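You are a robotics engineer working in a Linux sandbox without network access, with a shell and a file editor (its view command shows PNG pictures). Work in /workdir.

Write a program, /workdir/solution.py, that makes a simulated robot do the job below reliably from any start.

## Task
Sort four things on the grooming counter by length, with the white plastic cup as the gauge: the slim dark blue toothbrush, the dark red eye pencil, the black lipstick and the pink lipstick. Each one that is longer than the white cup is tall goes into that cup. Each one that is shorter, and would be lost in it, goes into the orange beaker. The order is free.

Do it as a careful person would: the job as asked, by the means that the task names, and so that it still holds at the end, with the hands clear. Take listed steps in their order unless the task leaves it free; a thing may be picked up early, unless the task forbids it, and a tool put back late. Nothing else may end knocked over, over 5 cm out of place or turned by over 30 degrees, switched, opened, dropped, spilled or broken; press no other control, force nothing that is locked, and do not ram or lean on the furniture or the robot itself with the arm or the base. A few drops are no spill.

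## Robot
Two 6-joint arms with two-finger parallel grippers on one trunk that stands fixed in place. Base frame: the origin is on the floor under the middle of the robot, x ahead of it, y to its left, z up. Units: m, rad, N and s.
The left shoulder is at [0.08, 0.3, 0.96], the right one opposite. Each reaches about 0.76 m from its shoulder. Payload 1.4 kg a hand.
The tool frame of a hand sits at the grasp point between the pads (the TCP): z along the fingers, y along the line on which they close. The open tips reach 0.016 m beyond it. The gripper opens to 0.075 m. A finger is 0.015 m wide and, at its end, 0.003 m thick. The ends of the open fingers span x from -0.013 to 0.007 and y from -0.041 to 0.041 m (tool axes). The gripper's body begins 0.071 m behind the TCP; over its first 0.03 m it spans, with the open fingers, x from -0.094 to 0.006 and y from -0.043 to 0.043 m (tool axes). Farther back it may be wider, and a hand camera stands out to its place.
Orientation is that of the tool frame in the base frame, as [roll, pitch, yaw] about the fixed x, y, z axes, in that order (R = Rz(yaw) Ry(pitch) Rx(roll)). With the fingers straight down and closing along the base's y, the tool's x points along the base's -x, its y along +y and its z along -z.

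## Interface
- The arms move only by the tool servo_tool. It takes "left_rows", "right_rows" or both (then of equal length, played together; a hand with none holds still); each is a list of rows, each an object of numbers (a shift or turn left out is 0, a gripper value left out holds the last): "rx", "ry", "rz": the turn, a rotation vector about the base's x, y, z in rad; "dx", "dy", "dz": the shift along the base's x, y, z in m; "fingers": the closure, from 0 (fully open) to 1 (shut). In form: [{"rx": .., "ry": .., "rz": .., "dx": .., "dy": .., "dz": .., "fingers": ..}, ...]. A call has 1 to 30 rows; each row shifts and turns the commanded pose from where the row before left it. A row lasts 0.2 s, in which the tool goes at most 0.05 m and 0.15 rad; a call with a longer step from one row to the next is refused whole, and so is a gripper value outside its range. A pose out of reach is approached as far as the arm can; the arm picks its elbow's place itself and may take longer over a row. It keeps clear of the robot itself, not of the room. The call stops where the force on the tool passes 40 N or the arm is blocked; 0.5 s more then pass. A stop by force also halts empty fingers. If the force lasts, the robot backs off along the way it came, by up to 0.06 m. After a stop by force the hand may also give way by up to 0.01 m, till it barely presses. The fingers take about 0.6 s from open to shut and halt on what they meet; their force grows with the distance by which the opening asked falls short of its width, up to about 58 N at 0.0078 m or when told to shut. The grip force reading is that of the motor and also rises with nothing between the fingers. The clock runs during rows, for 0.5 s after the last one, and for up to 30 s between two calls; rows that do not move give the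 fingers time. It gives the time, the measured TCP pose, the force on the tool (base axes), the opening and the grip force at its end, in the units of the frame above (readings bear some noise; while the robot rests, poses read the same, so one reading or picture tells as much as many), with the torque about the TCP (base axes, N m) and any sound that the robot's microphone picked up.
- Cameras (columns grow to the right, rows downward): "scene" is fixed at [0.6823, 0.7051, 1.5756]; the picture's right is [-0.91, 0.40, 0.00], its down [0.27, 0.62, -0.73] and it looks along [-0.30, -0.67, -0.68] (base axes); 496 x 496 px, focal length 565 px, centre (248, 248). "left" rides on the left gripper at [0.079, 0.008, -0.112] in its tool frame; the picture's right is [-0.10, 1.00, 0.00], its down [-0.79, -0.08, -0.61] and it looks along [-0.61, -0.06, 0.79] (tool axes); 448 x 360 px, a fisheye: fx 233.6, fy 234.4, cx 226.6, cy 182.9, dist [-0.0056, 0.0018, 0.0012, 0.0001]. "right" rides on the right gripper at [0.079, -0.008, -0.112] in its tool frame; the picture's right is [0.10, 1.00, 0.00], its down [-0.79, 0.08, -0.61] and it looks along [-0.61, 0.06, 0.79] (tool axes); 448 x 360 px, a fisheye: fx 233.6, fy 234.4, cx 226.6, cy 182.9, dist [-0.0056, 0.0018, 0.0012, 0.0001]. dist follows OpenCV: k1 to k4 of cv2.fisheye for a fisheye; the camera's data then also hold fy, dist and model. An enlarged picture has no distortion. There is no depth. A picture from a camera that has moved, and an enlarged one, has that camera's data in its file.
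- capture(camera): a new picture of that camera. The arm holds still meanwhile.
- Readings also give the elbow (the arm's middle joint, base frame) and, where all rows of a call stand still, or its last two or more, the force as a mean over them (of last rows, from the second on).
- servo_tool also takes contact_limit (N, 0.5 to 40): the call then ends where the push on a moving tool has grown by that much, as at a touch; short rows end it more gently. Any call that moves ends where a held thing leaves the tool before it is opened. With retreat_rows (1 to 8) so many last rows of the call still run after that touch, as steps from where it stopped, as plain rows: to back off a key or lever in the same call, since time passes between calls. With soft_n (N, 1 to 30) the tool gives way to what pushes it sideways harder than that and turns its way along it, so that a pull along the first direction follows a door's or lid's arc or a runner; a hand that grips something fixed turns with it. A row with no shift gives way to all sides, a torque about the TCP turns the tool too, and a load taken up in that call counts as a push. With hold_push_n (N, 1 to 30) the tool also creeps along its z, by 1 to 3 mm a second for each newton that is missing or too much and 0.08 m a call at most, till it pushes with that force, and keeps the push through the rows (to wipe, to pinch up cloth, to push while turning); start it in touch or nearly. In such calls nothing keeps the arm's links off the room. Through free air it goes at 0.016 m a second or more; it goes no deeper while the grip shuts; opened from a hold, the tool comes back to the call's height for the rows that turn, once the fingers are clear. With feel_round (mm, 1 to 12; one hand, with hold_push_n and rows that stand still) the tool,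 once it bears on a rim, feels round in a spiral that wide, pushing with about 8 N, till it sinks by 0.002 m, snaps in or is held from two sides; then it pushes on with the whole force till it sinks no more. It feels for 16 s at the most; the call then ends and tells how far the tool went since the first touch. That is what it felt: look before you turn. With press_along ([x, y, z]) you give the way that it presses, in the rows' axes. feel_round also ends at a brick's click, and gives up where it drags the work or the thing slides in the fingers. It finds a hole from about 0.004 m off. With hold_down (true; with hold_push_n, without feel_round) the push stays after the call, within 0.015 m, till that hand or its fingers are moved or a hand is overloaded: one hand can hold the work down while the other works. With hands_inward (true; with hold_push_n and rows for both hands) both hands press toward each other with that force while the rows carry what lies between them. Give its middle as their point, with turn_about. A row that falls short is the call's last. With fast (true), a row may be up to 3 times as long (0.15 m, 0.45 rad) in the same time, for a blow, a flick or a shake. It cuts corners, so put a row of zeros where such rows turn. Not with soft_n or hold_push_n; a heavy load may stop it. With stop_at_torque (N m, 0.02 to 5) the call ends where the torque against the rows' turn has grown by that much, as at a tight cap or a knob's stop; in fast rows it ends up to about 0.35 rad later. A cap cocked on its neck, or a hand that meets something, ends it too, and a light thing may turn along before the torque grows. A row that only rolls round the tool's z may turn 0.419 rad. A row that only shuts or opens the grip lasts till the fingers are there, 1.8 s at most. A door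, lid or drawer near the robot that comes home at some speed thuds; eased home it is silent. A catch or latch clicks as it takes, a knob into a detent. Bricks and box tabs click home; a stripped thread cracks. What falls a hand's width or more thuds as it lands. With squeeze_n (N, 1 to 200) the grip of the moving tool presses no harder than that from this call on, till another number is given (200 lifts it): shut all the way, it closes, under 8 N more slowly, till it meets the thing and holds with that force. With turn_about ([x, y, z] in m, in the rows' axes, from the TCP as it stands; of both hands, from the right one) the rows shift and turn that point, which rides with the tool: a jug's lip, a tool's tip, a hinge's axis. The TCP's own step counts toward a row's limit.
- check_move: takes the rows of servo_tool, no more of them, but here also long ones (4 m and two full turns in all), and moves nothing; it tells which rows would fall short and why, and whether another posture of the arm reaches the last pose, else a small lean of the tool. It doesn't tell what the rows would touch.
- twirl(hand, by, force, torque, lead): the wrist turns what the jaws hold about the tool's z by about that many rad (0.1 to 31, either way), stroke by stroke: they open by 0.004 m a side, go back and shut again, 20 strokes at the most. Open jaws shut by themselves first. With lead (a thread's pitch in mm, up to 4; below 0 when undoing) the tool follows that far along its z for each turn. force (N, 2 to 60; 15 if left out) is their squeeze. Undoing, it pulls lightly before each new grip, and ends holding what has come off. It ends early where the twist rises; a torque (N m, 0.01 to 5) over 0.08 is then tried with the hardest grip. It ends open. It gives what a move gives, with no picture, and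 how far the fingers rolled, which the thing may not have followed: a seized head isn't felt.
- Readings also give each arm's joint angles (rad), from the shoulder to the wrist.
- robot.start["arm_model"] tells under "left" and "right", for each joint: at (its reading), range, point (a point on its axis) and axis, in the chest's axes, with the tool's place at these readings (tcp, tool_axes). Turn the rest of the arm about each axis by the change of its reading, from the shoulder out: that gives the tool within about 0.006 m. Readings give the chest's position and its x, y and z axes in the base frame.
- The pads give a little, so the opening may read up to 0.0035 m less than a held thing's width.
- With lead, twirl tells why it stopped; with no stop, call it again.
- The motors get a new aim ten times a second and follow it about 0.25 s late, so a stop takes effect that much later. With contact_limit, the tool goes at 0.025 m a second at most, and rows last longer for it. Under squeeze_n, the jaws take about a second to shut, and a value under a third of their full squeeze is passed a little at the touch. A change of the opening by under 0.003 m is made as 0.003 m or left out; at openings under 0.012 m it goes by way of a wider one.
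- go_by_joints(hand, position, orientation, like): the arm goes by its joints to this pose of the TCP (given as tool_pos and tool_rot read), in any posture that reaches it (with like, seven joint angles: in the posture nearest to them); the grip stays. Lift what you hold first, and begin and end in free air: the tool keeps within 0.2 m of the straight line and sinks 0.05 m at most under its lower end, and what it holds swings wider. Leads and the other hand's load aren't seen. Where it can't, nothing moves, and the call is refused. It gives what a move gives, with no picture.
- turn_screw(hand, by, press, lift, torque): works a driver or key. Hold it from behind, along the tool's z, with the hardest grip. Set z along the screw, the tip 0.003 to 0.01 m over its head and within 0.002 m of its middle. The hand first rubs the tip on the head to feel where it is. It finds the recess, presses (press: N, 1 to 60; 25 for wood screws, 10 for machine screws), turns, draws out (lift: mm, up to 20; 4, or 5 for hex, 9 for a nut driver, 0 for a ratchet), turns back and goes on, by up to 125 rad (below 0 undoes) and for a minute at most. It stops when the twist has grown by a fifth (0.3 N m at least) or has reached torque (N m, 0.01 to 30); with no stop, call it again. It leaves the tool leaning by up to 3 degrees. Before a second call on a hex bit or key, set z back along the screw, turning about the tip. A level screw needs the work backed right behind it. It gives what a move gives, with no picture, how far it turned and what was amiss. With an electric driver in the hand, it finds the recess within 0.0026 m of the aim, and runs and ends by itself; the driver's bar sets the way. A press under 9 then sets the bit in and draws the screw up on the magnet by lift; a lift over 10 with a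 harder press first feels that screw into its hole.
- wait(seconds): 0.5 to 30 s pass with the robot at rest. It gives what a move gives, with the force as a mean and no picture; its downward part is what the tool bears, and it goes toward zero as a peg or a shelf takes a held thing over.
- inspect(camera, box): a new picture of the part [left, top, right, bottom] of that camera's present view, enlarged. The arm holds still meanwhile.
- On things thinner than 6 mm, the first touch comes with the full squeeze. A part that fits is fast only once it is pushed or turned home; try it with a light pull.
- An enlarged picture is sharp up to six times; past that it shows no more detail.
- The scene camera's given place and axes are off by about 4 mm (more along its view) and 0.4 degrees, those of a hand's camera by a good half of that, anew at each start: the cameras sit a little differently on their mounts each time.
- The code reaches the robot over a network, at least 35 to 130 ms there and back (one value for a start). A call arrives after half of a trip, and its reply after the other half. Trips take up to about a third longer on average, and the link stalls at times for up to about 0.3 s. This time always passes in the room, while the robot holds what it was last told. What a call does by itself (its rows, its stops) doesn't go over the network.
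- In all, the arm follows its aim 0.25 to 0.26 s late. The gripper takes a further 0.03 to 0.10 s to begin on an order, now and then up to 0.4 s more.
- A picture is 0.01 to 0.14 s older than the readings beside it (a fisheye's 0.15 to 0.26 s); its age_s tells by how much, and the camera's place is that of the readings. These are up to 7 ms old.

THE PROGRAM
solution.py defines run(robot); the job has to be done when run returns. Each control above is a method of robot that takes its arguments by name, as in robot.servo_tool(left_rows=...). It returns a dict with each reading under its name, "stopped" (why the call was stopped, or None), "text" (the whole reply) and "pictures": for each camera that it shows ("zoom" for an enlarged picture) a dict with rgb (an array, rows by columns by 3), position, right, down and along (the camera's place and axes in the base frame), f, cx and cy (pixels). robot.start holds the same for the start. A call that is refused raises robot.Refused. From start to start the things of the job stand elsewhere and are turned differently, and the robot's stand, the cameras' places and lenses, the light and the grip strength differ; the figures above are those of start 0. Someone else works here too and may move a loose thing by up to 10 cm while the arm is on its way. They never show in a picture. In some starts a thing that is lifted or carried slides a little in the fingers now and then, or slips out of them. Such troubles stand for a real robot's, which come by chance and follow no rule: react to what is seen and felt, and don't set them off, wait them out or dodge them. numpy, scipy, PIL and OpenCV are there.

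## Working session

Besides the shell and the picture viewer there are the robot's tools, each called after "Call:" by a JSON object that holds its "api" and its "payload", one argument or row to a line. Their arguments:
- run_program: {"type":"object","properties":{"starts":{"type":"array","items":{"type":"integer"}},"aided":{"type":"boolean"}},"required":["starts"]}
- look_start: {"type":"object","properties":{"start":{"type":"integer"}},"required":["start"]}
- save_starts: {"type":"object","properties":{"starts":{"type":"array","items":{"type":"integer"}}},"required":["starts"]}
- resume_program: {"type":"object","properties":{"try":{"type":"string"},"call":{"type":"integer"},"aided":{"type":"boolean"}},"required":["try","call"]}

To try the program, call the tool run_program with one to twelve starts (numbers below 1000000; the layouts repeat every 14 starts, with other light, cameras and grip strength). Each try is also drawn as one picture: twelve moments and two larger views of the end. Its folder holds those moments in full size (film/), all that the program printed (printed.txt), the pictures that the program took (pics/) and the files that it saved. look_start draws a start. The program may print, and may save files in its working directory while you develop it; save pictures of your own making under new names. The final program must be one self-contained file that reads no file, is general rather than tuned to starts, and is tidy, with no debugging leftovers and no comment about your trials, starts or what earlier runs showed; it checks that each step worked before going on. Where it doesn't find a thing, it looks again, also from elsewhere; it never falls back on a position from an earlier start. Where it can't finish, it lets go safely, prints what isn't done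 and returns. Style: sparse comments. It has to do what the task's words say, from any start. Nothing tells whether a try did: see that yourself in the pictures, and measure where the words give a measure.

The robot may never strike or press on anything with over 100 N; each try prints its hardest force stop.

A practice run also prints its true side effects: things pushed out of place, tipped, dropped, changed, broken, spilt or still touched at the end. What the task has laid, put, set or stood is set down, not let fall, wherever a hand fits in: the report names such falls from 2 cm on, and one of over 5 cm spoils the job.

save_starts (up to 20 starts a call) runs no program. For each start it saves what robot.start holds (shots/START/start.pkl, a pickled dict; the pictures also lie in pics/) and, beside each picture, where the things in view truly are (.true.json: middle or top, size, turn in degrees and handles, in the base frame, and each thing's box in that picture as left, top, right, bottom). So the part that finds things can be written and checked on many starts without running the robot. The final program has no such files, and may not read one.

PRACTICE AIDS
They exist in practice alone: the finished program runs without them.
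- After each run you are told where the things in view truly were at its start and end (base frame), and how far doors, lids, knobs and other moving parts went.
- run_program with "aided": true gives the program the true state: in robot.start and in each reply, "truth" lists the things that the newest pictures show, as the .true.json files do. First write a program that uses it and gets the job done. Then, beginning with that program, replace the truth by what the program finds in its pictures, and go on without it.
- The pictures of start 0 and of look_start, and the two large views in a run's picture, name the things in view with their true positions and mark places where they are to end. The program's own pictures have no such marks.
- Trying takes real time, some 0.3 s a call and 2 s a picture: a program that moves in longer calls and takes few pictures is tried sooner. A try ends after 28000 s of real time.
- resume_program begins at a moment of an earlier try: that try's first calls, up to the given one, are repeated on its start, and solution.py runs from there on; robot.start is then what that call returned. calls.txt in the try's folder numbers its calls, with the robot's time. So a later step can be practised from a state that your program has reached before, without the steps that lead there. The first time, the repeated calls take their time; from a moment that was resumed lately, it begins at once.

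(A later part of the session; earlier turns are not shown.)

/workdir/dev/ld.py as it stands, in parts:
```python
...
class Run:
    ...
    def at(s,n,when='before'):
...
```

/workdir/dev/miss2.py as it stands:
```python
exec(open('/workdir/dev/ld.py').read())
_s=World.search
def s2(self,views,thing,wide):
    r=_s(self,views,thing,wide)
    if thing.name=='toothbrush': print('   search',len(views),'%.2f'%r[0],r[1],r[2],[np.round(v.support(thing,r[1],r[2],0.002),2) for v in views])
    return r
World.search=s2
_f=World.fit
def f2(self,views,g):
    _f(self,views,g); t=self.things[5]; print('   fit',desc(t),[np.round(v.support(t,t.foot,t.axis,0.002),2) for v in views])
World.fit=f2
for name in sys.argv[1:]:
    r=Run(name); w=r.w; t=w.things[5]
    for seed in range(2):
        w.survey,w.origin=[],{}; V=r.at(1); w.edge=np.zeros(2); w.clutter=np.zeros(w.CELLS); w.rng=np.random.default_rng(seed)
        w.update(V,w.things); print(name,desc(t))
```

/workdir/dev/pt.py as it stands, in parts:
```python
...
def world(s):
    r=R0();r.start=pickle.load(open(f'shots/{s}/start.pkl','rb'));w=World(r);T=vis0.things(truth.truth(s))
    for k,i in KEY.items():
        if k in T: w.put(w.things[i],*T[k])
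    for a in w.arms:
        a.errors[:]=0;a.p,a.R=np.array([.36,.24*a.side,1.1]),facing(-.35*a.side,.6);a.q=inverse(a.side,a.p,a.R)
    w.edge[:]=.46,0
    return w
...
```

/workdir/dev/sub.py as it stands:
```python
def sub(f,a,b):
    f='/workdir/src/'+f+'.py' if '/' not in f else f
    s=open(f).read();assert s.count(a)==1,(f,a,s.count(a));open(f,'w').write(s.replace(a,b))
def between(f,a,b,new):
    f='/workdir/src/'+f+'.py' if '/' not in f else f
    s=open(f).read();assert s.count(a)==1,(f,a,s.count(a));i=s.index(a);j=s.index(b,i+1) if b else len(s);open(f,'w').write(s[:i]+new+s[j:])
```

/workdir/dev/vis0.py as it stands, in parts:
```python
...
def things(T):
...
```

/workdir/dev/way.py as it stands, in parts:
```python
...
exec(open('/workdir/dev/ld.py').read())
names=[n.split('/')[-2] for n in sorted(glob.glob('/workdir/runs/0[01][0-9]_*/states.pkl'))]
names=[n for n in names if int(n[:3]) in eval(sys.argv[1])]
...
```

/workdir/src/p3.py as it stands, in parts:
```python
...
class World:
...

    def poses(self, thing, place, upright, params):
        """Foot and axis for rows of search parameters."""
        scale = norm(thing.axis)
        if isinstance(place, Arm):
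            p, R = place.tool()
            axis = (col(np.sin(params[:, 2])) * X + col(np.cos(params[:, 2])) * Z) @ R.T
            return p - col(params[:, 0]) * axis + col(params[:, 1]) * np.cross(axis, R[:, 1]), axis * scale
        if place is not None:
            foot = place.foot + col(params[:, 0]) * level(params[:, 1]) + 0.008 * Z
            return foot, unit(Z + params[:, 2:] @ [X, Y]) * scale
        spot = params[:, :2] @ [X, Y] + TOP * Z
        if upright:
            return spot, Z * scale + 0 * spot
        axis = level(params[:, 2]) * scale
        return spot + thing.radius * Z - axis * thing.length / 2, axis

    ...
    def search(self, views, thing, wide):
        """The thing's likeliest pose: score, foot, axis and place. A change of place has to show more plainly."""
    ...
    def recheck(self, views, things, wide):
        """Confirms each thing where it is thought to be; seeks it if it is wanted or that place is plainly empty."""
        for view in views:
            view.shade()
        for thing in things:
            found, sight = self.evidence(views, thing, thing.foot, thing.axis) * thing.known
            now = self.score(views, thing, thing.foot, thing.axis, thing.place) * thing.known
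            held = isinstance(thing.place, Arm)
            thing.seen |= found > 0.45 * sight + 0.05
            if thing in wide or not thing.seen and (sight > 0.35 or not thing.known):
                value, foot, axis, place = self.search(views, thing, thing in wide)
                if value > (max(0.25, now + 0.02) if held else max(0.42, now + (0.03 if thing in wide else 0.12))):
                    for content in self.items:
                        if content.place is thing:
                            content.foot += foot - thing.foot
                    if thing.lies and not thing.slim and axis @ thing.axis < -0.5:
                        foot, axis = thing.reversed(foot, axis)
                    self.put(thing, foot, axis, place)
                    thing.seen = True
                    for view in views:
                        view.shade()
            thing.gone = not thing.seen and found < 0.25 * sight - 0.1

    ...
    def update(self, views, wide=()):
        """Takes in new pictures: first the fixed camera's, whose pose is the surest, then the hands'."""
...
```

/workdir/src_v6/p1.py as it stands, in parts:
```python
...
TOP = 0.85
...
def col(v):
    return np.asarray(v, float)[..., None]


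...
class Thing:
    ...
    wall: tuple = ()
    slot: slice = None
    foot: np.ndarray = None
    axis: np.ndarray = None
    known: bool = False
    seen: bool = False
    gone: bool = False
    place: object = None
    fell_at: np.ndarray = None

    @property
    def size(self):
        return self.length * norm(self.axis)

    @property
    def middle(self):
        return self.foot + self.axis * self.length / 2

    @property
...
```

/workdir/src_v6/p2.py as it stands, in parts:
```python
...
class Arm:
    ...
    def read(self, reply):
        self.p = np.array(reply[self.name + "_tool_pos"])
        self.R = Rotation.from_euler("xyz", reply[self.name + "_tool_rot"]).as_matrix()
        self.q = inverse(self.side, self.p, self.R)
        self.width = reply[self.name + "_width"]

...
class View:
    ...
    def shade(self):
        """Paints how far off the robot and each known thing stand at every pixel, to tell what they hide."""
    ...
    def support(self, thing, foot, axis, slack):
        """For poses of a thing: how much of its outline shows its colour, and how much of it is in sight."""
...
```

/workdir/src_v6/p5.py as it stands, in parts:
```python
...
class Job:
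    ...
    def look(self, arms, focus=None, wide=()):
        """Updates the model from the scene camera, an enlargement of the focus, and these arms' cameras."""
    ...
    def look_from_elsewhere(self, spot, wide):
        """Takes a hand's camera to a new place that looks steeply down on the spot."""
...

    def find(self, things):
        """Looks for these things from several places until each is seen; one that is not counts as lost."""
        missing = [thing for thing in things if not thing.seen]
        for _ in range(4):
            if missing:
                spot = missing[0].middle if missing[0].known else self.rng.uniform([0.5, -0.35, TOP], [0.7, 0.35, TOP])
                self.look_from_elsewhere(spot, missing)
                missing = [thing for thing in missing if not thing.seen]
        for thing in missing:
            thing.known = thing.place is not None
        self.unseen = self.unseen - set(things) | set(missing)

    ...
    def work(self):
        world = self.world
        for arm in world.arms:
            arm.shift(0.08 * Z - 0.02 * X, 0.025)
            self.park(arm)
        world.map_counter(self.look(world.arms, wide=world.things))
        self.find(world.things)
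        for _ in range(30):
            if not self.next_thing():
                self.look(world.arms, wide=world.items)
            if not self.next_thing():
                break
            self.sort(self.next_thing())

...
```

```bash
cd /workdir && export OMP_NUM_THREADS=1 OPENBLAS_NUM_THREADS=1 && cat > dev/lee.py <<'E'
exec(open('/workdir/dev/ld.py').read())
def leeway(w,views,thing,foot,axis):
    shifts=col(np.linspace(-0.006,0.006,9))*np.cross(Z,axis)
    found,sight=np.transpose([v.support(thing,foot+shifts,axis+0*shifts,0.002) for v in views],(1,0,2))
    return (found.max(1)-found[:,4]).sum()/(sight[:,4].sum()+0.5)
names=[n.split('/')[-2] for n in sorted(glob.glob('/workdir/runs/0[01][0-9]_*/states.pkl'))]
names=[n for n in names if int(n[:3])>=9][int(sys.argv[1])::2]
for name in names:
  try:
    r=Run(name); w=r.w; out=[]
    V=r.at(len(r.S),'after')
    for v in V: v.shade()
    for t in w.things[4:]:
        t.known=False;t.place=None;t.fell_at=None
        val,f,a,_=w.search(V,t,True); out.append('ph %.2f+%.2f'%(val,leeway(w,V,t,f,a)))
    w.survey,w.origin=[],{}
    V=r.at(1); w.edge=np.zeros(2); w.clutter=np.zeros(w.CELLS)
    _s=w.search; res={}
    def s2(views,t,wide):
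        x=_s(views,t,wide)
        if t.slim: res.setdefault(t.name[:3],[]).append('%.2f+%.2f'%(x[0],leeway(w,views,t,x[1],x[2])))
        return x
    w.search=s2; w.update(V,w.things)
    print(name,*out,res,[t.name for t in w.things if not t.known],flush=True)
  except Exception as e: print(name,'ERR',repr(e)[:80])
E
(python dev/lee.py 0 > /tmp/l0.txt &  python dev/lee.py 1 > /tmp/l1.txt; wait); sort /tmp/l0.txt /tmp/l1.txt
```

```text
009_start15 ph 0.13+0.01 ph 0.28+0.00 {'eye': ['0.60+0.00', '0.84+0.00'], 'too': ['0.60+0.00', '0.61+0.00']} []
009_start19 ph 0.19+0.02 ph 0.03+0.00 {'eye': ['0.55+0.00', '0.77+0.00'], 'too': ['0.67+0.00', '0.68+0.00']} []
009_start21 ph 0.15+0.00 ph 0.18+0.00 {'eye': ['0.55+0.00', '0.84+0.00'], 'too': ['0.65+0.00', '0.74+0.01']} []
009_start23 ph 0.26+0.01 ph 0.19+0.00 {'eye': ['0.47+0.00', '0.79+0.03'], 'too': ['0.66+0.00', '0.72+0.00']} []
009_start24 ph 0.24+0.00 ph 0.27+0.00 {'eye': ['0.58+0.00', '0.78+0.00'], 'too': ['0.61+0.00', '0.67+0.00']} []
009_start26 ph 0.10+0.00 ph 0.10+0.00 {'eye': ['0.44+0.00', '0.82+0.01'], 'too': ['0.64+0.00', '0.70+0.00']} []
010_start14 ph 0.14+0.04 ph 0.27+0.00 {'eye': ['0.58+0.00', '0.77+0.00'], 'too': ['0.66+0.00', '0.62+0.01']} []
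010_start16 ph 0.20+0.02 ph 0.26+0.00 {'eye': ['0.63+0.00', '0.85+0.00'], 'too': ['0.67+0.00', '0.71+0.00']} []
010_start17 ph 0.34+0.01 ph 0.28+0.00 {'eye': ['0.59+0.00', '0.81+0.00'], 'too': ['0.65+0.00', '0.66+0.00']} []
010_start18 ph 0.29+0.00 ph 0.28+0.00 {'eye': ['0.63+0.00', '0.71+0.01'], 'too': ['0.57+0.00', '0.62+0.01']} []
010_start20 ph 0.25+0.00 ph 0.26+0.00 {'eye': ['0.65+0.00', '0.85+0.00'], 'too': ['0.61+0.00', '0.66+0.00']} []
010_start22 ph 0.26+0.01 ph 0.21+0.00 {'eye': ['0.60+0.00', '0.83+0.00'], 'too': ['0.64+0.00', '0.66+0.00']} []
010_start25 ph 0.21+0.00 ph 0.23+0.00 {'eye': ['0.58+0.00', '0.71+0.01'], 'too': ['0.60+0.00', '0.63+0.00']} []
010_start27 ph 0.19+0.02 ph 0.24+0.00 {'eye': ['0.64+0.00', '0.85+0.00'], 'too': ['0.66+0.00', '0.75+0.00']} []
011_start101 ph 0.31+0.00 ph 0.37+0.00 {'eye': ['0.65+0.00', '0.83+0.00'], 'too': ['0.59+0.00', '0.58+0.00']} []
011_start102 ph 0.11+0.01 ph 0.41+0.00 {'eye': ['0.58+0.00', '0.74+0.00'], 'too': ['0.54+0.00', '0.58+0.00']} []
011_start103 ph 0.12+0.00 ph -0.00+0.00 {'eye': ['0.64+0.00', '0.81+0.00'], 'too': ['0.66+0.00', '0.65+0.00']} []
011_start104 ph 0.19+0.00 ph 0.26+0.00 {'eye': ['0.64+0.00', '0.85+0.00'], 'too': ['0.66+0.00', '0.68+0.00']} []
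011_start105 ph 0.19+0.01 ph 0.06+0.00 {'eye': ['0.60+0.00', '0.81+0.00'], 'too': ['0.66+0.00', '0.79+0.00']} []
011_start106 ph 0.13+0.02 ph 0.18+0.00 {'eye': ['0.62+0.00', '0.81+0.00'], 'too': ['0.66+0.00', '0.68+0.00']} []
011_start107 ph 0.19+0.00 ph 0.01+0.00 {'eye': ['0.60+0.00', '0.81+0.00'], 'too': ['0.65+0.00', '0.69+0.00']} []
011_start108 ph 0.09+0.00 ph -0.00+0.00 {'eye': ['0.56+0.00', '0.75+0.01'], 'too': ['0.58+0.00', '0.57+0.00']} []
011_start109 ph 0.25+0.00 ph 0.11+0.00 {'eye': ['0.62+0.00', '0.83+0.00'], 'too': ['0.63+0.00', '0.69+0.00']} []
011_start110 ph 0.24+0.00 ph 0.42+0.00 {'eye': ['0.65+0.00', '0.86+0.00'], 'too': ['0.42+0.00', '0.60+0.00']} []
011_start111 ph 0.20+0.00 ph 0.29+0.00 {'eye': ['0.58+0.00', '0.79+0.00'], 'too': ['0.66+0.00', '0.68+0.00']} []
011_start113 ph 0.14+0.04 ph 0.30+0.00 {'eye': ['0.57+0.00', '0.78+0.00'], 'too': ['0.64+0.00', '0.67+0.00']} []
012_start0 ph 0.29+0.00 ph 0.37+0.01 {'eye': ['0.59+0.00', '0.83+0.00'], 'too': ['0.66+0.00', '0.68+0.01']} []
012_start1 ph 0.17+0.00 ph 0.07+0.00 {'eye': ['0.58+0.00', '0.82+0.00'], 'too': ['0.53+0.00', '0.65+0.01']} []
012_start2 ph 0.30+0.00 ph 0.33+0.00 {'eye': ['0.64+0.00', '0.83+0.00'], 'too': ['0.58+0.00', '0.71+0.00']} []
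012_start3 ph 0.02+0.01 ph 0.32+0.00 {'eye': ['0.65+0.00', '0.85+0.00'], 'too': ['0.46+0.00', '0.59+0.00']} []
012_start4 ph 0.24+0.01 ph 0.22+0.00 {'eye': ['0.59+0.00', '0.69+0.01'], 'too': ['0.58+0.00', '0.66+0.02']} []
012_start5 ph 0.32+0.00 ph -0.00+0.00 {'eye': ['0.66+0.00', '0.80+0.00'], 'too': ['0.58+0.00', '0.67+0.00']} []
013_start10 ph 0.25+0.00 ph -0.00+0.00 {'eye': ['0.62+0.00', '0.74+0.00'], 'too': ['0.66+0.00', '0.63+0.01']} []
013_start6 ph 0.13+0.01 ph 0.19+0.00 {'eye': ['0.60+0.00', '0.78+0.00'], 'too': ['0.66+0.00', '0.69+0.00']} []
013_start7 ph 0.73+0.01 ph 0.32+0.00 {'eye': ['0.57+0.00', '0.80+0.01'], 'too': ['0.66+0.00', '0.76+0.00']} []
013_start8 ph 0.26+0.00 ph 0.16+0.00 {'eye': ['0.62+0.00', '0.84+0.00'], 'too': ['0.66+0.00', '0.70+0.00']} []
013_start9 ph 0.23+0.03 ph 0.23+0.00 {'eye': ['0.59+0.00', '0.83+0.00'], 'too': ['0.66+0.00', '0.72+0.00']} []
015_start10 ph 0.29+0.00 ph 0.13+0.00 {'eye': ['0.62+0.00', '0.74+0.00'], 'too': ['0.66+0.00', '0.61+0.01']} []
015_start11 ph 0.26+0.00 ph 0.08+0.00 {'eye': ['0.44+0.00', '0.61+0.02'], 'too': ['0.50+0.00', '0.60+0.00']} []
015_start12 ph 0.21+0.01 ph 0.27+0.00 {'eye': ['0.55+0.00', '0.77+0.07'], 'too': ['0.67+0.00', '0.74+0.00']} []
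015_start13 ph 0.11+0.00 ph 0.33+0.00 {'eye': ['0.60+0.00', '0.82+0.00'], 'too': ['0.66+0.00', '0.70+0.00']} []
015_start6 ph 0.11+0.00 ph 0.19+0.00 {'eye': ['0.60+0.00', '0.81+0.00'], 'too': ['0.66+0.00', '0.65+0.00']} []
015_start8 ph 0.13+0.00 ph 0.08+0.00 {'eye': ['0.62+0.00', '0.84+0.00'], 'too': ['0.66+0.00', '0.69+0.00']} []
016_start200 ph 0.11+0.00 ph 0.08+0.00 {'eye': ['0.59+0.00', '0.76+0.00'], 'too': ['0.65+0.00', '0.69+0.01']} []
016_start201 ph 0.08+0.01 ph 0.23+0.00 {'eye': ['0.65+0.00', '0.77+0.00'], 'too': ['0.53+0.00', '0.60+0.00']} []
016_start202 ph 0.15+0.00 ph 0.13+0.00 {'eye': ['0.64+0.00', '0.83+0.01'], 'too': ['0.66+0.00', '0.69+0.00']} []
016_start203 ph 0.11+0.00 ph 0.14+0.00 {'eye': ['0.58+0.00', '0.85+0.00'], 'too': ['0.65+0.00', '0.76+0.00']} []
016_start204 ph 0.25+0.00 ph 0.19+0.00 {'eye': ['0.55+0.00', '0.82+0.00'], 'too': ['0.66+0.00', '0.66+0.00']} []
016_start205 ph 0.17+0.00 ph 0.20+0.00 {'eye': ['0.61+0.00', '0.82+0.00'], 'too': ['0.61+0.00', '0.75+0.00']} []
016_start206 ph 0.12+0.00 ph 0.11+0.00 {'eye': ['0.18+0.00', '0.43+0.13'], 'too': ['0.61+0.00', '0.68+0.00']} []
016_start207 ph 0.17+0.02 ph 0.03+0.00 {'eye': ['0.65+0.00', '0.74+0.02'], 'too': ['0.55+0.00', '0.65+0.00']} []
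016_start208 ph 0.10+0.00 ph 0.18+0.00 {'eye': ['0.60+0.00', '0.85+0.00'], 'too': ['0.40+0.00', '0.46+0.00']} []
016_start209 ph 0.17+0.04 ph 0.14+0.00 {'eye': ['0.32+0.00', '0.42+0.00'], 'too': ['0.55+0.00', '0.69+0.00']} ['eye pencil']
016_start210 ph 0.13+0.00 ph 0.21+0.00 {'eye': ['0.20+0.00', '0.70+0.03'], 'too': ['0.65+0.00', '0.67+0.00']} []
016_start211 ph 0.11+0.00 ph 0.01+0.00 {'eye': ['0.22+0.00', '0.41+0.09'], 'too': ['0.55+0.00', '0.65+0.00']} ['eye pencil']
017_start210 ph 0.19+0.01 ph 0.26+0.00 {'eye': ['0.21+0.00', '0.45+0.00'], 'too': ['0.65+0.00', '0.72+0.00']} []
017_start211 ph 0.11+0.00 ph 0.09+0.00 {'eye': ['0.22+0.00', '0.73+0.00'], 'too': ['0.55+0.00', '0.64+0.00']} []
017_start212 ph 0.13+0.00 ph 0.00+0.00 {'eye': ['0.66+0.00', '0.84+0.00'], 'too': ['0.58+0.00', '0.70+0.00']} []
017_start213 ph 0.13+0.00 ph 0.19+0.00 {'eye': ['0.61+0.00', '0.83+0.00'], 'too': ['0.66+0.00', '0.71+0.00']} []
017_start214 ph 0.13+0.05 ph 0.03+0.00 {'eye': ['0.61+0.00', '0.78+0.00'], 'too': ['0.66+0.00', '0.67+0.01']} []
017_start215 ph 0.18+0.02 ph -0.00+0.00 {'eye': ['0.65+0.00', '0.78+0.00'], 'too': ['0.58+0.00', '0.58+0.00']} []
017_start217 ph 0.14+0.01 ph 0.05+0.00 {'eye': ['0.63+0.00', '0.84+0.00'], 'too': ['0.65+0.00', '0.71+0.01']} []
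017_start218 ph 0.18+0.01 ph 0.13+0.00 {'eye': ['0.62+0.00', '0.82+0.00'], 'too': ['0.66+0.00', '0.71+0.00']} []
017_start220 ph 0.16+0.00 ph 0.21+0.00 {'eye': ['0.59+0.00', '0.75+0.01'], 'too': ['0.59+0.00', '0.67+0.00']} []
018_start204 ph 0.21+0.01 ph 0.08+0.00 {'eye': ['0.55+0.00', '0.80+0.00'], 'too': ['0.66+0.00', '0.64+0.00']} []
018_start216 ph 0.08+0.00 ph 0.15+0.00 {'eye': ['0.59+0.00', '0.82+0.01'], 'too': ['0.66+0.00', '0.71+0.01']} []
018_start219 ph 0.21+0.00 ph 0.16+0.00 {'eye': ['0.52+0.00', '0.82+0.01'], 'too': ['0.66+0.00', '0.78+0.00']} []
018_start221 ph 0.18+0.00 ph 0.22+0.00 {'eye': ['0.65+0.00', '0.77+0.00'], 'too': ['0.59+0.00', '0.62+0.00']} []
018_start222 ph 0.15+0.01 ph 0.07+0.00 {'eye': ['0.65+0.00', '0.84+0.01'], 'too': ['0.41+0.00', '0.35+0.11']} ['toothbrush']
018_start223 ph 0.14+0.00 ph 0.17+0.00 {'eye': ['0.56+0.00', '0.83+0.00'], 'too': ['0.65+0.00', '0.76+0.00']} []
018_start301 ph 0.20+0.04 ph 0.02+0.00 {'eye': ['0.64+0.00', '0.86+0.00'], 'too': ['0.63+0.00', '0.80+0.00']} []
018_start302 ph 0.18+0.00 ph 0.24+0.00 {'eye': ['0.55+0.00', '0.84+0.00'], 'too': ['0.64+0.00', '0.70+0.00']} []
018_start303 ph 0.24+0.00 ph 0.01+0.00 {'eye': ['0.60+0.00', '0.82+0.01'], 'too': ['0.54+0.00', '0.73+0.00']} []
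018_start304 ph 0.11+0.00 ph 0.12+0.00 {'eye': ['0.58+0.00', '0.71+0.00'], 'too': ['0.66+0.00', '0.62+0.00']} []
018_start305 ph 0.20+0.00 ph 0.11+0.00 {'eye': ['0.61+0.00', '0.79+0.02'], 'too': ['0.66+0.00', '0.70+0.00']} []
018_start306 ph 0.17+0.02 ph 0.22+0.00 {'eye': ['0.50+0.00', '0.80+0.01'], 'too': ['0.41+0.00', '0.56+0.03']} []
```

```bash
cd /workdir && export OMP_NUM_THREADS=1 OPENBLAS_NUM_THREADS=1 && python - <<'E'
exec(open('dev/sub.py').read())
sub('p1','''    fell_at: np.ndarray = None
''','''    fell_at: np.ndarray = None
    guess: np.ndarray = None
''')
sub('p3','''    def poses(self, thing, place, upright, params):''','''    def leeway(self, views, thing, foot, axis):
        """What a slim thing's score gains if each camera may be a few millimetres off."""
        shifts = col(np.linspace(-0.006, 0.006, 9)) * np.cross(Z, axis)
        found, sight = np.stack([view.support(thing, foot + shifts, axis + 0 * shifts, 0.002) for view in views], 1)
        return thing.slim * (found.max(1) - found[:, 4]).sum() / (sight[:, 4].sum() + 0.5)

    def poses(self, thing, place, upright, params):''')
sub('p3','''                if value > (max(0.25, now + 0.02) if held else max(0.42, now + (0.03 if thing in wide else 0.12))):
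''','''                thing.guess = foot + axis * thing.length / 2
                least = 0.25 if held else 0.42 - self.leeway(views, thing, foot, axis) * (place is None)
                if value > max(least, now + (0.02 if held else 0.03 if thing in wide else 0.12)):
''')
between('p5','    def find(self, things):','        for thing in missing:\n            thing.known','''    def find(self, things):
        """Looks where these things seem to be and over both halves of the counter; one that is not seen is lost."""
        missing = [thing for thing in things if not thing.seen]
        for half in (0, 0, 1, -1, 0):
            if missing:
                spot = missing[0].middle if missing[0].known else missing[0].guess
                if half and missing[0].place is None:
                    spot = np.array([0.58, 0.22 * half, TOP])
                self.look_from_elsewhere(spot, missing)
                missing = [thing for thing in missing if not thing.seen]
''')
sub('p5','''                self.look(world.arms, wide=world.items)
''','''                self.look(world.arms, wide=world.items)
                self.find([thing for thing in world.things if not thing.known])
''')
E
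sh build.sh; sed -i "s/print('   search',len/0 and print('   search',len/; s/; print('   fit'/; 0 and print('   fit'/; s/print(name,desc(t))/print(name,*map(desc,w.things[4:]))/; s/range(2)/range(4)/" dev/miss2.py; python dev/miss2.py 018_start222 018_start306 016_start206 016_start209 016_start211 017_start210 016_start208; cat src/p4.py
```

```text
018_start222 eye@[ 472 -127  854] el0 az90 too@[521 232 855] el0 az156
018_start222 eye@[ 472 -127  854] el0 az90 too@[522 231 855] el-0 az156
018_start222 eye@[ 472 -127  854] el0 az90 too@[523 230 855] el-0 az156
018_start222 eye@[ 473 -127  854] el0 az90 too@[524 230 855] el-0 az156
018_start306 eye@[ 471 -122  854] el0 az90 too@[513 240 855] el0 az156
018_start306 eye@[ 471 -122  854] el0 az90 too@[512 241 855] el0 az156
018_start306 eye@[ 471 -122  854] el0 az90 too@[513 240 855] el0 az156
018_start306 eye@[ 470 -122  854] el0 az90 too@[512 240 855] el0 az156
016_start206 eye@[ 504 -109  854] el-0 az150 too@[524 270 855] el-0 az-170
016_start206 eye@[ 504 -108  854] el-0 az150 too@[524 270 855] el-0 az-170
016_start206 eye@[ 503 -107  854] el-0 az150 too@[523 271 855] el-0 az-170
016_start206 eye@[ 503 -108  854] el-0 az150 too@[523 270 855] el-0 az-170
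016_start209 eye@[ 498 -133  854] el-0 az-98 too@[539 286 855] el0 az128
016_start209 eye ? too@[539 286 855] el0 az128
016_start209 eye@[ 497 -134  854] el0 az-98 too@[539 287 855] el0 az128
016_start209 eye ? too@[538 286 855] el0 az128
016_start211 eye@[470 -85 854] el-0 az-90 too@[541 275 855] el-0 az-164
016_start211 eye@[470 -75 854] el0 az90 too@[540 275 855] el-0 az-164
016_start211 eye@[471 -73 854] el-0 az90 too@[542 275 855] el-0 az-164
016_start211 eye@[470 -74 854] el0 az90 too@[540 275 855] el-0 az-164
017_start210 eye@[ 492 -156  854] el0 az-120 too@[504 355 855] el0 az-150
017_start210 eye@[ 493 -157  854] el0 az-120 too@[505 355 855] el0 az-150
017_start210 eye@[ 493 -157  854] el0 az-120 too@[505 355 855] el0 az-150
017_start210 eye@[ 492 -157  854] el0 az-120 too@[505 355 855] el0 az-150
016_start208 eye@[ 470 -115  854] el0 az91 too@[518 244 855] el0 az156
016_start208 eye@[ 470 -116  854] el0 az91 too@[517 244 855] el0 az156
016_start208 eye@[ 470 -116  854] el0 az91 too@[517 244 855] el0 az156
016_start208 eye@[ 470 -116  854] el0 az91 too@[516 244 855] el0 az156


# ---------------------------------------------------------------- planning

def tight(gap, wanted):
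    """The cost of a gap narrower than wanted; it grows steeply near a touch."""
    return 2 * ramp(gap, wanted, 0) ** 2 + 3000 * np.maximum(0.0015 - gap, 0)


def stand_off(R):
    return 0.05 * Z - 0.035 * R[..., 2]


def way_back(R):
    """Straight back along the fingers, but never downward."""
    return 0.045 * np.maximum(-R[..., 2], [-1, -1, 0.15])


class Planner:
    """Costs and searches for one arm and one thing. A cost under GOOD is easy, one over LIMIT is not to be tried."""
    GOOD, LIMIT = 5.0, 14.0
    # Foot in the vessel (x, y), drop, lean, heading, roll; foot over the rim (x, y), more lean there.
    INSERT = np.array([[-0.024, -0.024, 0.002, -0.4, -1.1, -0.8, -0.02, -0.02, -0.3],
                       [0.024, 0.024, 0.045, 0.8, 1.1, 0.8, 0.02, 0.02, 0.7]])

    def __init__(self, world, arm, thing=None):
        self.world, self.arm, self.thing, self.rng = world, arm, thing, world.rng
        self.other = next(a for a in world.arms if a is not arm)

    def bearing(self, point):
        offset = point - root(self.arm.side)
        return np.arctan2(offset[..., 1], offset[..., 0])

    def strain(self, p, R):
        """The cost of joints near their ends, and of an arm so stretched that it follows poorly."""
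        q = self.arm.joints_for(p, R)
        margin = np.minimum(q - JOINT_LOW, JOINT_HIGH - q)
        near_end = 1.5 * ramp(margin, 0.3, 0) ** 2 + 150 * np.maximum(0.05 - margin, 0)
        return near_end.sum(-1) + 4 * ramp(q[..., 2], 0.85, 0.45) ** 2

    def crowding(self, centres, radii, wanted, skip, solid=False):
        """The cost of balls coming near the things and the clutter; the last but one axis runs over the balls."""
        low = centres[..., 2] - radii - TOP
        ground = self.world.ground(centres)
        cost = np.minimum(tight(np.where(ground > 0, low - ground, 1).min(-1), wanted), 5)
        near = low.reshape(-1, low.shape[-1]).min(0) < 0.22
        centres, radii = centres[..., near, :], np.broadcast_to(radii, near.shape)[near]
        for thing in self.world.things:
            if thing.known and thing not in skip and near.any():
                gap = (distance_to(thing, centres, solid) - radii).min(-1)
                gives_way = thing.place and not solid
                cost = cost + (np.minimum(tight(gap, wanted / 2), 6) if gives_way else tight(gap, wanted))
        return cost

    def posture(self, p, R, width, wanted=0.012, skip=None, solid=False):
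        centres = arm_balls(self.arm.side, inverse(self.arm.side, p, R), width)
        floor = (centres[..., 2] - RADII - TOP)[..., BEHIND_TIPS].min(-1)
        apart = (norm(centres[..., -20:, None, :] - self.other.balls()[-28::3]) - col(RADII[-20:])).min((-1, -2)) - 0.06
        return (self.strain(p, R) + tight(floor, wanted) + tight(apart, 0.04)
                + self.crowding(centres, RADII, wanted, [self.thing] if skip is None else skip, solid))

    def stick(self, foot, axis):
        """Centres of the balls that fill the thing."""
        r = self.thing.radius
        return foot[..., None, :] + axis[..., None, :] * col(np.linspace(r, self.thing.length - r, 12))

    def grasp_bounds(self, axis, anywhere=False):
        """Angle of the fingers to the thing's lower end, turn about the thing, place along it, opening."""
        thing = self.thing
        along = (0.3 * thing.length, min(0.8 * thing.length, thing.grip[1])) if anywhere else thing.grip
        angles = ([1.05, -0.45], [2.35, 0.45]) if abs(unit(axis)[2]) < 0.3 else ([0.5, -1.4], [1.6, 1.4])
        return np.c_[angles, along, 2 * thing.radius + np.array([0.014, 0.026])]

    def grasp(self, foot, axis, params):
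        """The tool's pose for a grasp, raised so that the fingertips end on the counter at the lowest."""
        angle, spin, along = params[..., 0], params[..., 1], params[..., 2]
        a, spot = unit(axis), foot + col(along) * axis
        toward = np.where(np.abs(a[..., 2:]) < 0.3, -Z, level(self.bearing(spot)))
        toward = apply(about(a, spin), unit(toward - col(dot(toward, a)) * a))
        z = col(np.sin(angle)) * toward - col(np.cos(angle)) * a
        x = -col(np.sin(angle)) * a - col(np.cos(angle)) * toward
        R = np.stack([x, np.cross(z, x), z], -1)
        p = spot - R @ [-0.001, 0, 0.003]
        tips = p[..., 2] + (R[..., 2, ::2] @ FINGER_TIP.T).min(-1) - np.abs(R[..., 2, 1]) * (self.thing.radius + 0.002)
        sunk = np.maximum(TOP + (0 if self.thing.slim else 0.002) - tips, 0)
        return p - toward * col(sunk / np.maximum(-toward[..., 2], 0.5)), R

    def grasp_cost(self, foot, axis, params):
        p, R = self.grasp(foot, axis, params)
        away = col([0, 0.3, 0.6, 1])[:, None] * stand_off(R)
        cost = self.posture(p + away, R, params[:, 3]).max(0)
        skip = [self.thing] + [self.thing.place] * isinstance(self.thing.place, Thing)
        cost += self.crowding(self.stick(foot + away[1:], axis), self.thing.radius, 0.006, skip).max(0)
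        lying = np.abs(unit(axis)[..., 2]) < 0.3
        awkward = (params[:, 1] / 0.17) ** 2 + 1.5 * (params[:, 0] - 1.55) ** 2
        # A finger beyond the counter's edge has to be the higher one, or it catches there.
        overhangs = ramp(self.world.inset(p) - np.abs(R[:, 0, 1]) * params[:, 3] / 2, 0.012, 0.004)
        awkward += 6 * overhangs * ramp(R[:, 0, 1] * R[:, 2, 1] + 0.05 * R[:, 0, 1] ** 2, 0, 0.1)
        narrow = ramp(params[:, 3] - 2 * self.thing.radius, 0.026, 0.014)
        return cost + np.where(lying, awkward, 0.3 * params[:, 1] ** 2) + narrow

    def best_grasp(self, foot, axis, bounds):
        return minimise(lambda params: self.grasp_cost(foot, axis, params), *bounds, self.rng, None, 80, 3)

    def insertion(self, vessel, foot, axis, params, shares):
        """Tool poses from over the rim (share 0) to the bottom (1); foot and axis are in the tool frame."""
        shares = col(shares)
        bottom = params[:, :2] @ [X, Y] + col(0.006 + params[:, 2]) * Z
        top = params[:, 6:8] @ [X, Y] + (vessel.size + 0.022) * Z
        pitch = np.arctan2(-axis[..., 0], -axis[..., 2]) - params[:, 3] - (1 - shares) * params[:, 8]
        R = facing(self.bearing(vessel.foot) + params[:, 4] + 0 * pitch, pitch, params[:, 5])
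        return vessel.foot + top + col(shares) * (bottom - top) - apply(R, foot), R

    def insertion_cost(self, vessel, foot, axis, params):
        thing = self.thing
        p, R = self.insertion(vessel, foot, axis, params, [0, 0.3, 0.6, 0.8, 1])
        stick = self.stick(p + apply(R, foot), apply(R, axis))
        cost = self.crowding(stick, thing.radius, 0.009, [thing]).max(0)
        p, R = np.concatenate([p, p[-1:] + 0.6 * way_back(R[-1:])]), np.concatenate([R, R[-1:]])
        widths = 2 * thing.radius + col([0, 0, 0, 0, 0.012, 0.012])
        cost += self.posture(p, R, widths, 0.01).max(0)
        upright = apply(R[-1], unit(axis))[:, 2]
        rest = 0.8 if thing.length > vessel.length else 1.0
        fall = params[:, 2] + np.maximum(upright - rest, 0) * thing.length / 2
        cost += fall / 0.01 + (fall / 0.015) ** 2 + 0.3 * norm(params[:, 3:6] - [0.2, 0, 0]) ** 2
        if rest == 1:
            to_come = any(t.place is not vessel and t.size < vessel.size and t is not thing for t in self.world.items)
            far_side = params[:, :2] @ level(self.bearing(vessel.foot))[:2]
            return cost + 15 * (1 - upright) + to_come * 2 * ramp(far_side, 0.018, 0)
        return cost + 1.5 * ramp(params[:, 3], 0.1, -0.4)

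    def widest(self):
        """The opening for letting go in a vessel: as wide as there is room."""
        p, R = self.arm.tool()
        widths = 2 * self.thing.radius + np.linspace(0.01, 0.04, 11)
        return widths[np.argmin(self.posture(p + 0 * col(widths), R, widths, 0.012) - 25 * widths)]

    def in_hand(self, foot, axis, grasp):
        p, R = self.grasp(foot, axis, grasp)
        return apply(flip(R), foot - p), apply(flip(R), axis)

    def best_insertion(self, vessel, foot, axis, seed=None):
        spread = 0.15 if seed is None else 0.05
        return minimise(lambda params: self.insertion_cost(vessel, foot, axis, params), *self.INSERT, self.rng,
                        seed, 150, 8, spread)

    def best_direct(self, vessel, foot, axis):
        """The best grasp that leads straight to an insertion: both sets of parameters in a row, and their cost."""
        def cost(params):
            return (self.grasp_cost(foot, axis, params[:, :4])
                    + self.insertion_cost(vessel, *self.in_hand(foot, axis, params[:, :4]), params[:, 4:]))

        bounds = self.grasp_bounds(axis)
        grasp, value = self.best_grasp(foot, axis, bounds)
        if value > self.LIMIT:
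            return np.r_[grasp, self.INSERT.mean(0)], value + self.LIMIT
        seeds = self.rng.uniform(*np.c_[bounds, self.INSERT], (600, 13))
        seeds[:, 4:] = self.INSERT.mean(0) + (seeds[:, 4:] - self.INSERT.mean(0)) * self.rng.random((600, 1))
        seeds[::2, 1:4] = grasp[1:]
        return minimise(cost, *np.c_[bounds, self.INSERT], self.rng, seeds, 200, 9)

    def moved(self, foot, axis, params):
        """The thing's pose with its middle carried to x, y and turned about the vertical."""
        axis, middle = apply(about(Z, params[:, 2]), axis), foot + axis * self.thing.length / 2
        return params[:, :2] @ [X, Y] + middle[2] * Z - axis * self.thing.length / 2, axis

    def spot_cost(self, foot, axis):
        """How poor a place is to leave the thing: crowded, or where it might roll off the counter."""
        stick = self.stick(foot, axis)
        inset = self.world.inset(stick)
        rolls_off = ramp(inset.mean(-1) / (np.abs(axis[..., 1]) + 0.1), 0.07, 0.02)
        overhangs = tight(inset[..., 3:9].min(-1) - 0.005, 0.02)
        return self.crowding(stick, self.thing.radius, 0.025, [self.thing]) + overhangs + 1.5 * rolls_off

    def laying(self, middle, R):
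        """The tool's position at which the held thing, or else a fingertip, meets the counter under its middle."""
        thing = self.thing
        foot, axis = (R @ part for part in self.world.in_hand)
        girth = thing.radius * norm(unit(axis)[..., :2])
        low = np.minimum(foot[..., 2] + np.minimum(axis[..., 2], 0) * thing.length - girth,
                         (R[..., 2, ::2] @ FINGER_TIP.T).min(-1))
        return (middle - foot - axis * thing.length / 2) * [1, 1, 0] + col(TOP - low) * Z

    def best_laying(self, middle, R, standing):
        """The tool's pose, near this wish, that sets the held thing down flat or standing; and its cost."""
        def pose(params):
            axes = about(Z, params[:, 2]) @ R @ about(Y, params[:, 3]) @ about(Z, params[:, 4])
            return self.laying(middle + params[:, :2] @ [X, Y], axes), axes

        def cost(params):
            p, axes = pose(params)
            foot, axis = p + axes @ self.world.in_hand[0], axes @ self.world.in_hand[1]
            askew = norm(unit(axis)[:, :2]) if standing else np.abs(unit(axis)[:, 2])
            way_out = p + col([0, 0.5, 1])[:, None] * stand_off(axes)
            return (self.posture(way_out, axes, 2 * self.thing.radius + 0.012).max(0) + self.spot_cost(foot, axis)
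                    + 15 * askew + 60 * norm(params[:, :2]) + 6 * np.abs(params[:, 2]) + norm(params[:, 3:]))

        span = np.array([0.15, 0.15, 1.0, 0.9, 0.4])
        seeds = span * self.rng.uniform(-1, 1, (300, 5)) * col(np.linspace(0, 1, 300) ** 2)
        params, value = minimise(cost, -span, span, self.rng, seeds, 100, 7, 0.06)
        return *(part[0] for part in pose(params[None])), value

    def best_relay(self, foot, axis, taker, angle, swapped):
        """The best way to lay the thing where the taker gets it at that angle: grasp, place, taker's grasp; cost."""
        thing = self.thing

        def cost(params):
            there = self.moved(foot, axis, params[:, 4:7])
            carried = norm(params[:, 4:6] - (foot + axis * thing.length / 2)[:2]) + 0.1 * np.abs(params[:, 6])
            value = self.grasp_cost(foot, axis, params[:, :4]) + self.grasp_cost(*there, params[:, :4])
            value += taker.grasp_cost(*(thing.reversed(*there) if swapped else there), params[:, 7:])
            value += self.spot_cost(*there) + 3 * carried
            off_balance = params[:, 2] - (0.55 if swapped else 0.45) * thing.length
            return value + (4 if thing.slim else 20) * (params[:, 7] - angle) ** 2 + (off_balance / 0.025) ** 2

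        places = [[0.42, -0.4, -np.pi], [0.65, 0.4, np.pi]]
        bounds = np.c_[self.grasp_bounds(axis, True), places, taker.grasp_bounds(axis)]
        grasp, value = self.best_grasp(foot, axis, bounds[:, :4])
        seeds = self.rng.uniform(*bounds, (1200, 11))
        seeds[:, [1, 8]] *= 0.3
        seeds[::2, :4] = grasp
        if value > self.LIMIT:
            return seeds[0], value + self.LIMIT
        return minimise(cost, *bounds, self.rng, seeds, 200, 9)

    def route(self, p, R, width):
        """Poses that lead to this one clear of everything: up from here, across, and down; and their cost."""
        side, world = self.arm.side, self.world
        held = self.thing if self.thing and self.thing.place is self.arm else None
        here, axes = self.arm.tool()
        ends = [(here + 0.012 * Z * bool(held), axes), (p, R)]
        first, last = (inverse(side, *end) for end in ends)
        steps = np.r_[np.arange(5) / 5, 1 + np.arange(20) / 10, 3 + np.arange(5) / 4]
        blend = resample(np.eye(5), np.arange(5), steps)

        def raised(end, up, back, tilt):
            outward = level(self.bearing(end[0]))
            return inverse(side, end[0] + col(up) * Z - col(back) * outward, about(np.cross(outward, Z), tilt) @ end[1])

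        def poses(params):
            start, finish = raised(ends[0], *params.T[:3]), raised(ends[1], *params.T[3:6])
            middle = (start + finish) / 2 + params[:, 6:] @ np.eye(6)[:4]
            knots = np.stack([first + 0 * middle, start, middle, finish, last + 0 * middle])
            return forward(side, np.einsum("sk,knj->snj", blend, knots))[:2]

        def costs(params):
            """How tight the way is, and how long and risky: a carried thing is best kept low and over the counter."""
            tool, axes = poses(params)
            each = self.posture(tool, axes, width, 0.03, [held], True)
            travel = norm(np.diff(tool, axis=0)) + 0.1 * norm(axes[1:, ..., 2] - axes[:-1, ..., 2])
            if held:
                stick = self.stick(tool + axes @ world.in_hand[0], axes @ world.in_hand[1])
                height = stick[..., 2].min(-1) - held.radius - TOP
                lever = stick - tool[..., None, :]
                drooping = stick - lever + unit(unit(lever) - 0.7 * Z) * col(norm(lever))
                each += self.crowding(np.concatenate([stick, drooping], -2), held.radius, 0.03, [held], True)
                each += tight(height, 0.025)
                risk = 20 * ramp(world.inset(stick.mean(-2)) - 0.25 * height, 0.05, -0.04) + 15 * height
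            else:
                risk = 8 * ramp(tool[..., 2] - TOP, 0.14, 0.04)
            unavoidable = np.maximum(each[0] * col(ramp(steps, 1, 0)), each[-1] * col(ramp(steps, 3, 4)))
            each = np.maximum(each - unavoidable, 0)
            return each.mean(0) + 0.7 * each.max(0), (travel * (1 + risk[1:])).sum(0)

        low = np.array([0, -0.08, -0.1, 0, -0.06, -0.1, -0.3, -0.5, -0.5, -0.5])
        high = np.array([0.18, 0.15, 0.6, 0.18, 0.15, 0.6, 0.3, 0.5, 0.5, 0.5])
        seeds = self.rng.uniform(low, high, (90, 10)) * np.r_[0.7, 0.5, 0.5, 0.7, 0.5, 0.5, [0.1] * 4]
        params = minimise(lambda params: sum(costs(params)), low, high, self.rng, seeds, 40, 7, 0.14)[0][None]
        return [part[:, 0] for part in poses(params)], costs(params)[0][0]


@dataclass
class Plan:
    """A grasp of the thing (by its other end if swapped), then an insertion or else a new place on the counter."""
    planner: Planner
    swapped: bool
    params: np.ndarray
    cost: float
    direct: bool

    def pose(self):
        thing = self.planner.thing
        return thing.reversed(thing.foot, thing.axis) if self.swapped else (thing.foot, thing.axis)


def choose_plan(world, thing, vessel, may_relay):
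    """The cheapest plan; a thing with a head or a point goes in with that upward unless there is no other way."""
    planners = [Planner(world, arm, thing) for arm in world.arms]
    lying = thing.lies
    ends = [(False, (thing.foot, thing.axis))] + [(True, thing.reversed(thing.foot, thing.axis))] * lying
    plans = [Plan(planner, swapped, *planner.best_direct(vessel, *pose), True)
             for planner in planners for swapped, pose in ends if not (swapped and thing.slim and may_relay)]
    best = min(plans, key=lambda plan: plan.cost)
    if best.cost < Planner.GOOD + 2 or not (lying and may_relay):
        return best
    takers = []
    for planner in planners:
        for angle in (1.25, 1.55):
            axis = -np.sin(angle) * X - np.cos(angle) * Z
            foot = 0.012 * Z - thing.grip[1] * axis
            takers.append((planner.best_insertion(vessel, foot, axis)[1] + 1.5 * (angle - 1.55) ** 2, planner, angle))
    extra, taker, angle = min(takers, key=lambda entry: entry[0])
    relays = [Plan(planner, swapped, *planner.best_relay(*pose, taker, angle, swapped), False)
              for planner in planners for swapped, pose in ends]
    relay = min(relays, key=lambda plan: plan.cost)
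    return relay if relay.cost + extra + 1 < best.cost or best.cost > Planner.LIMIT else best
```

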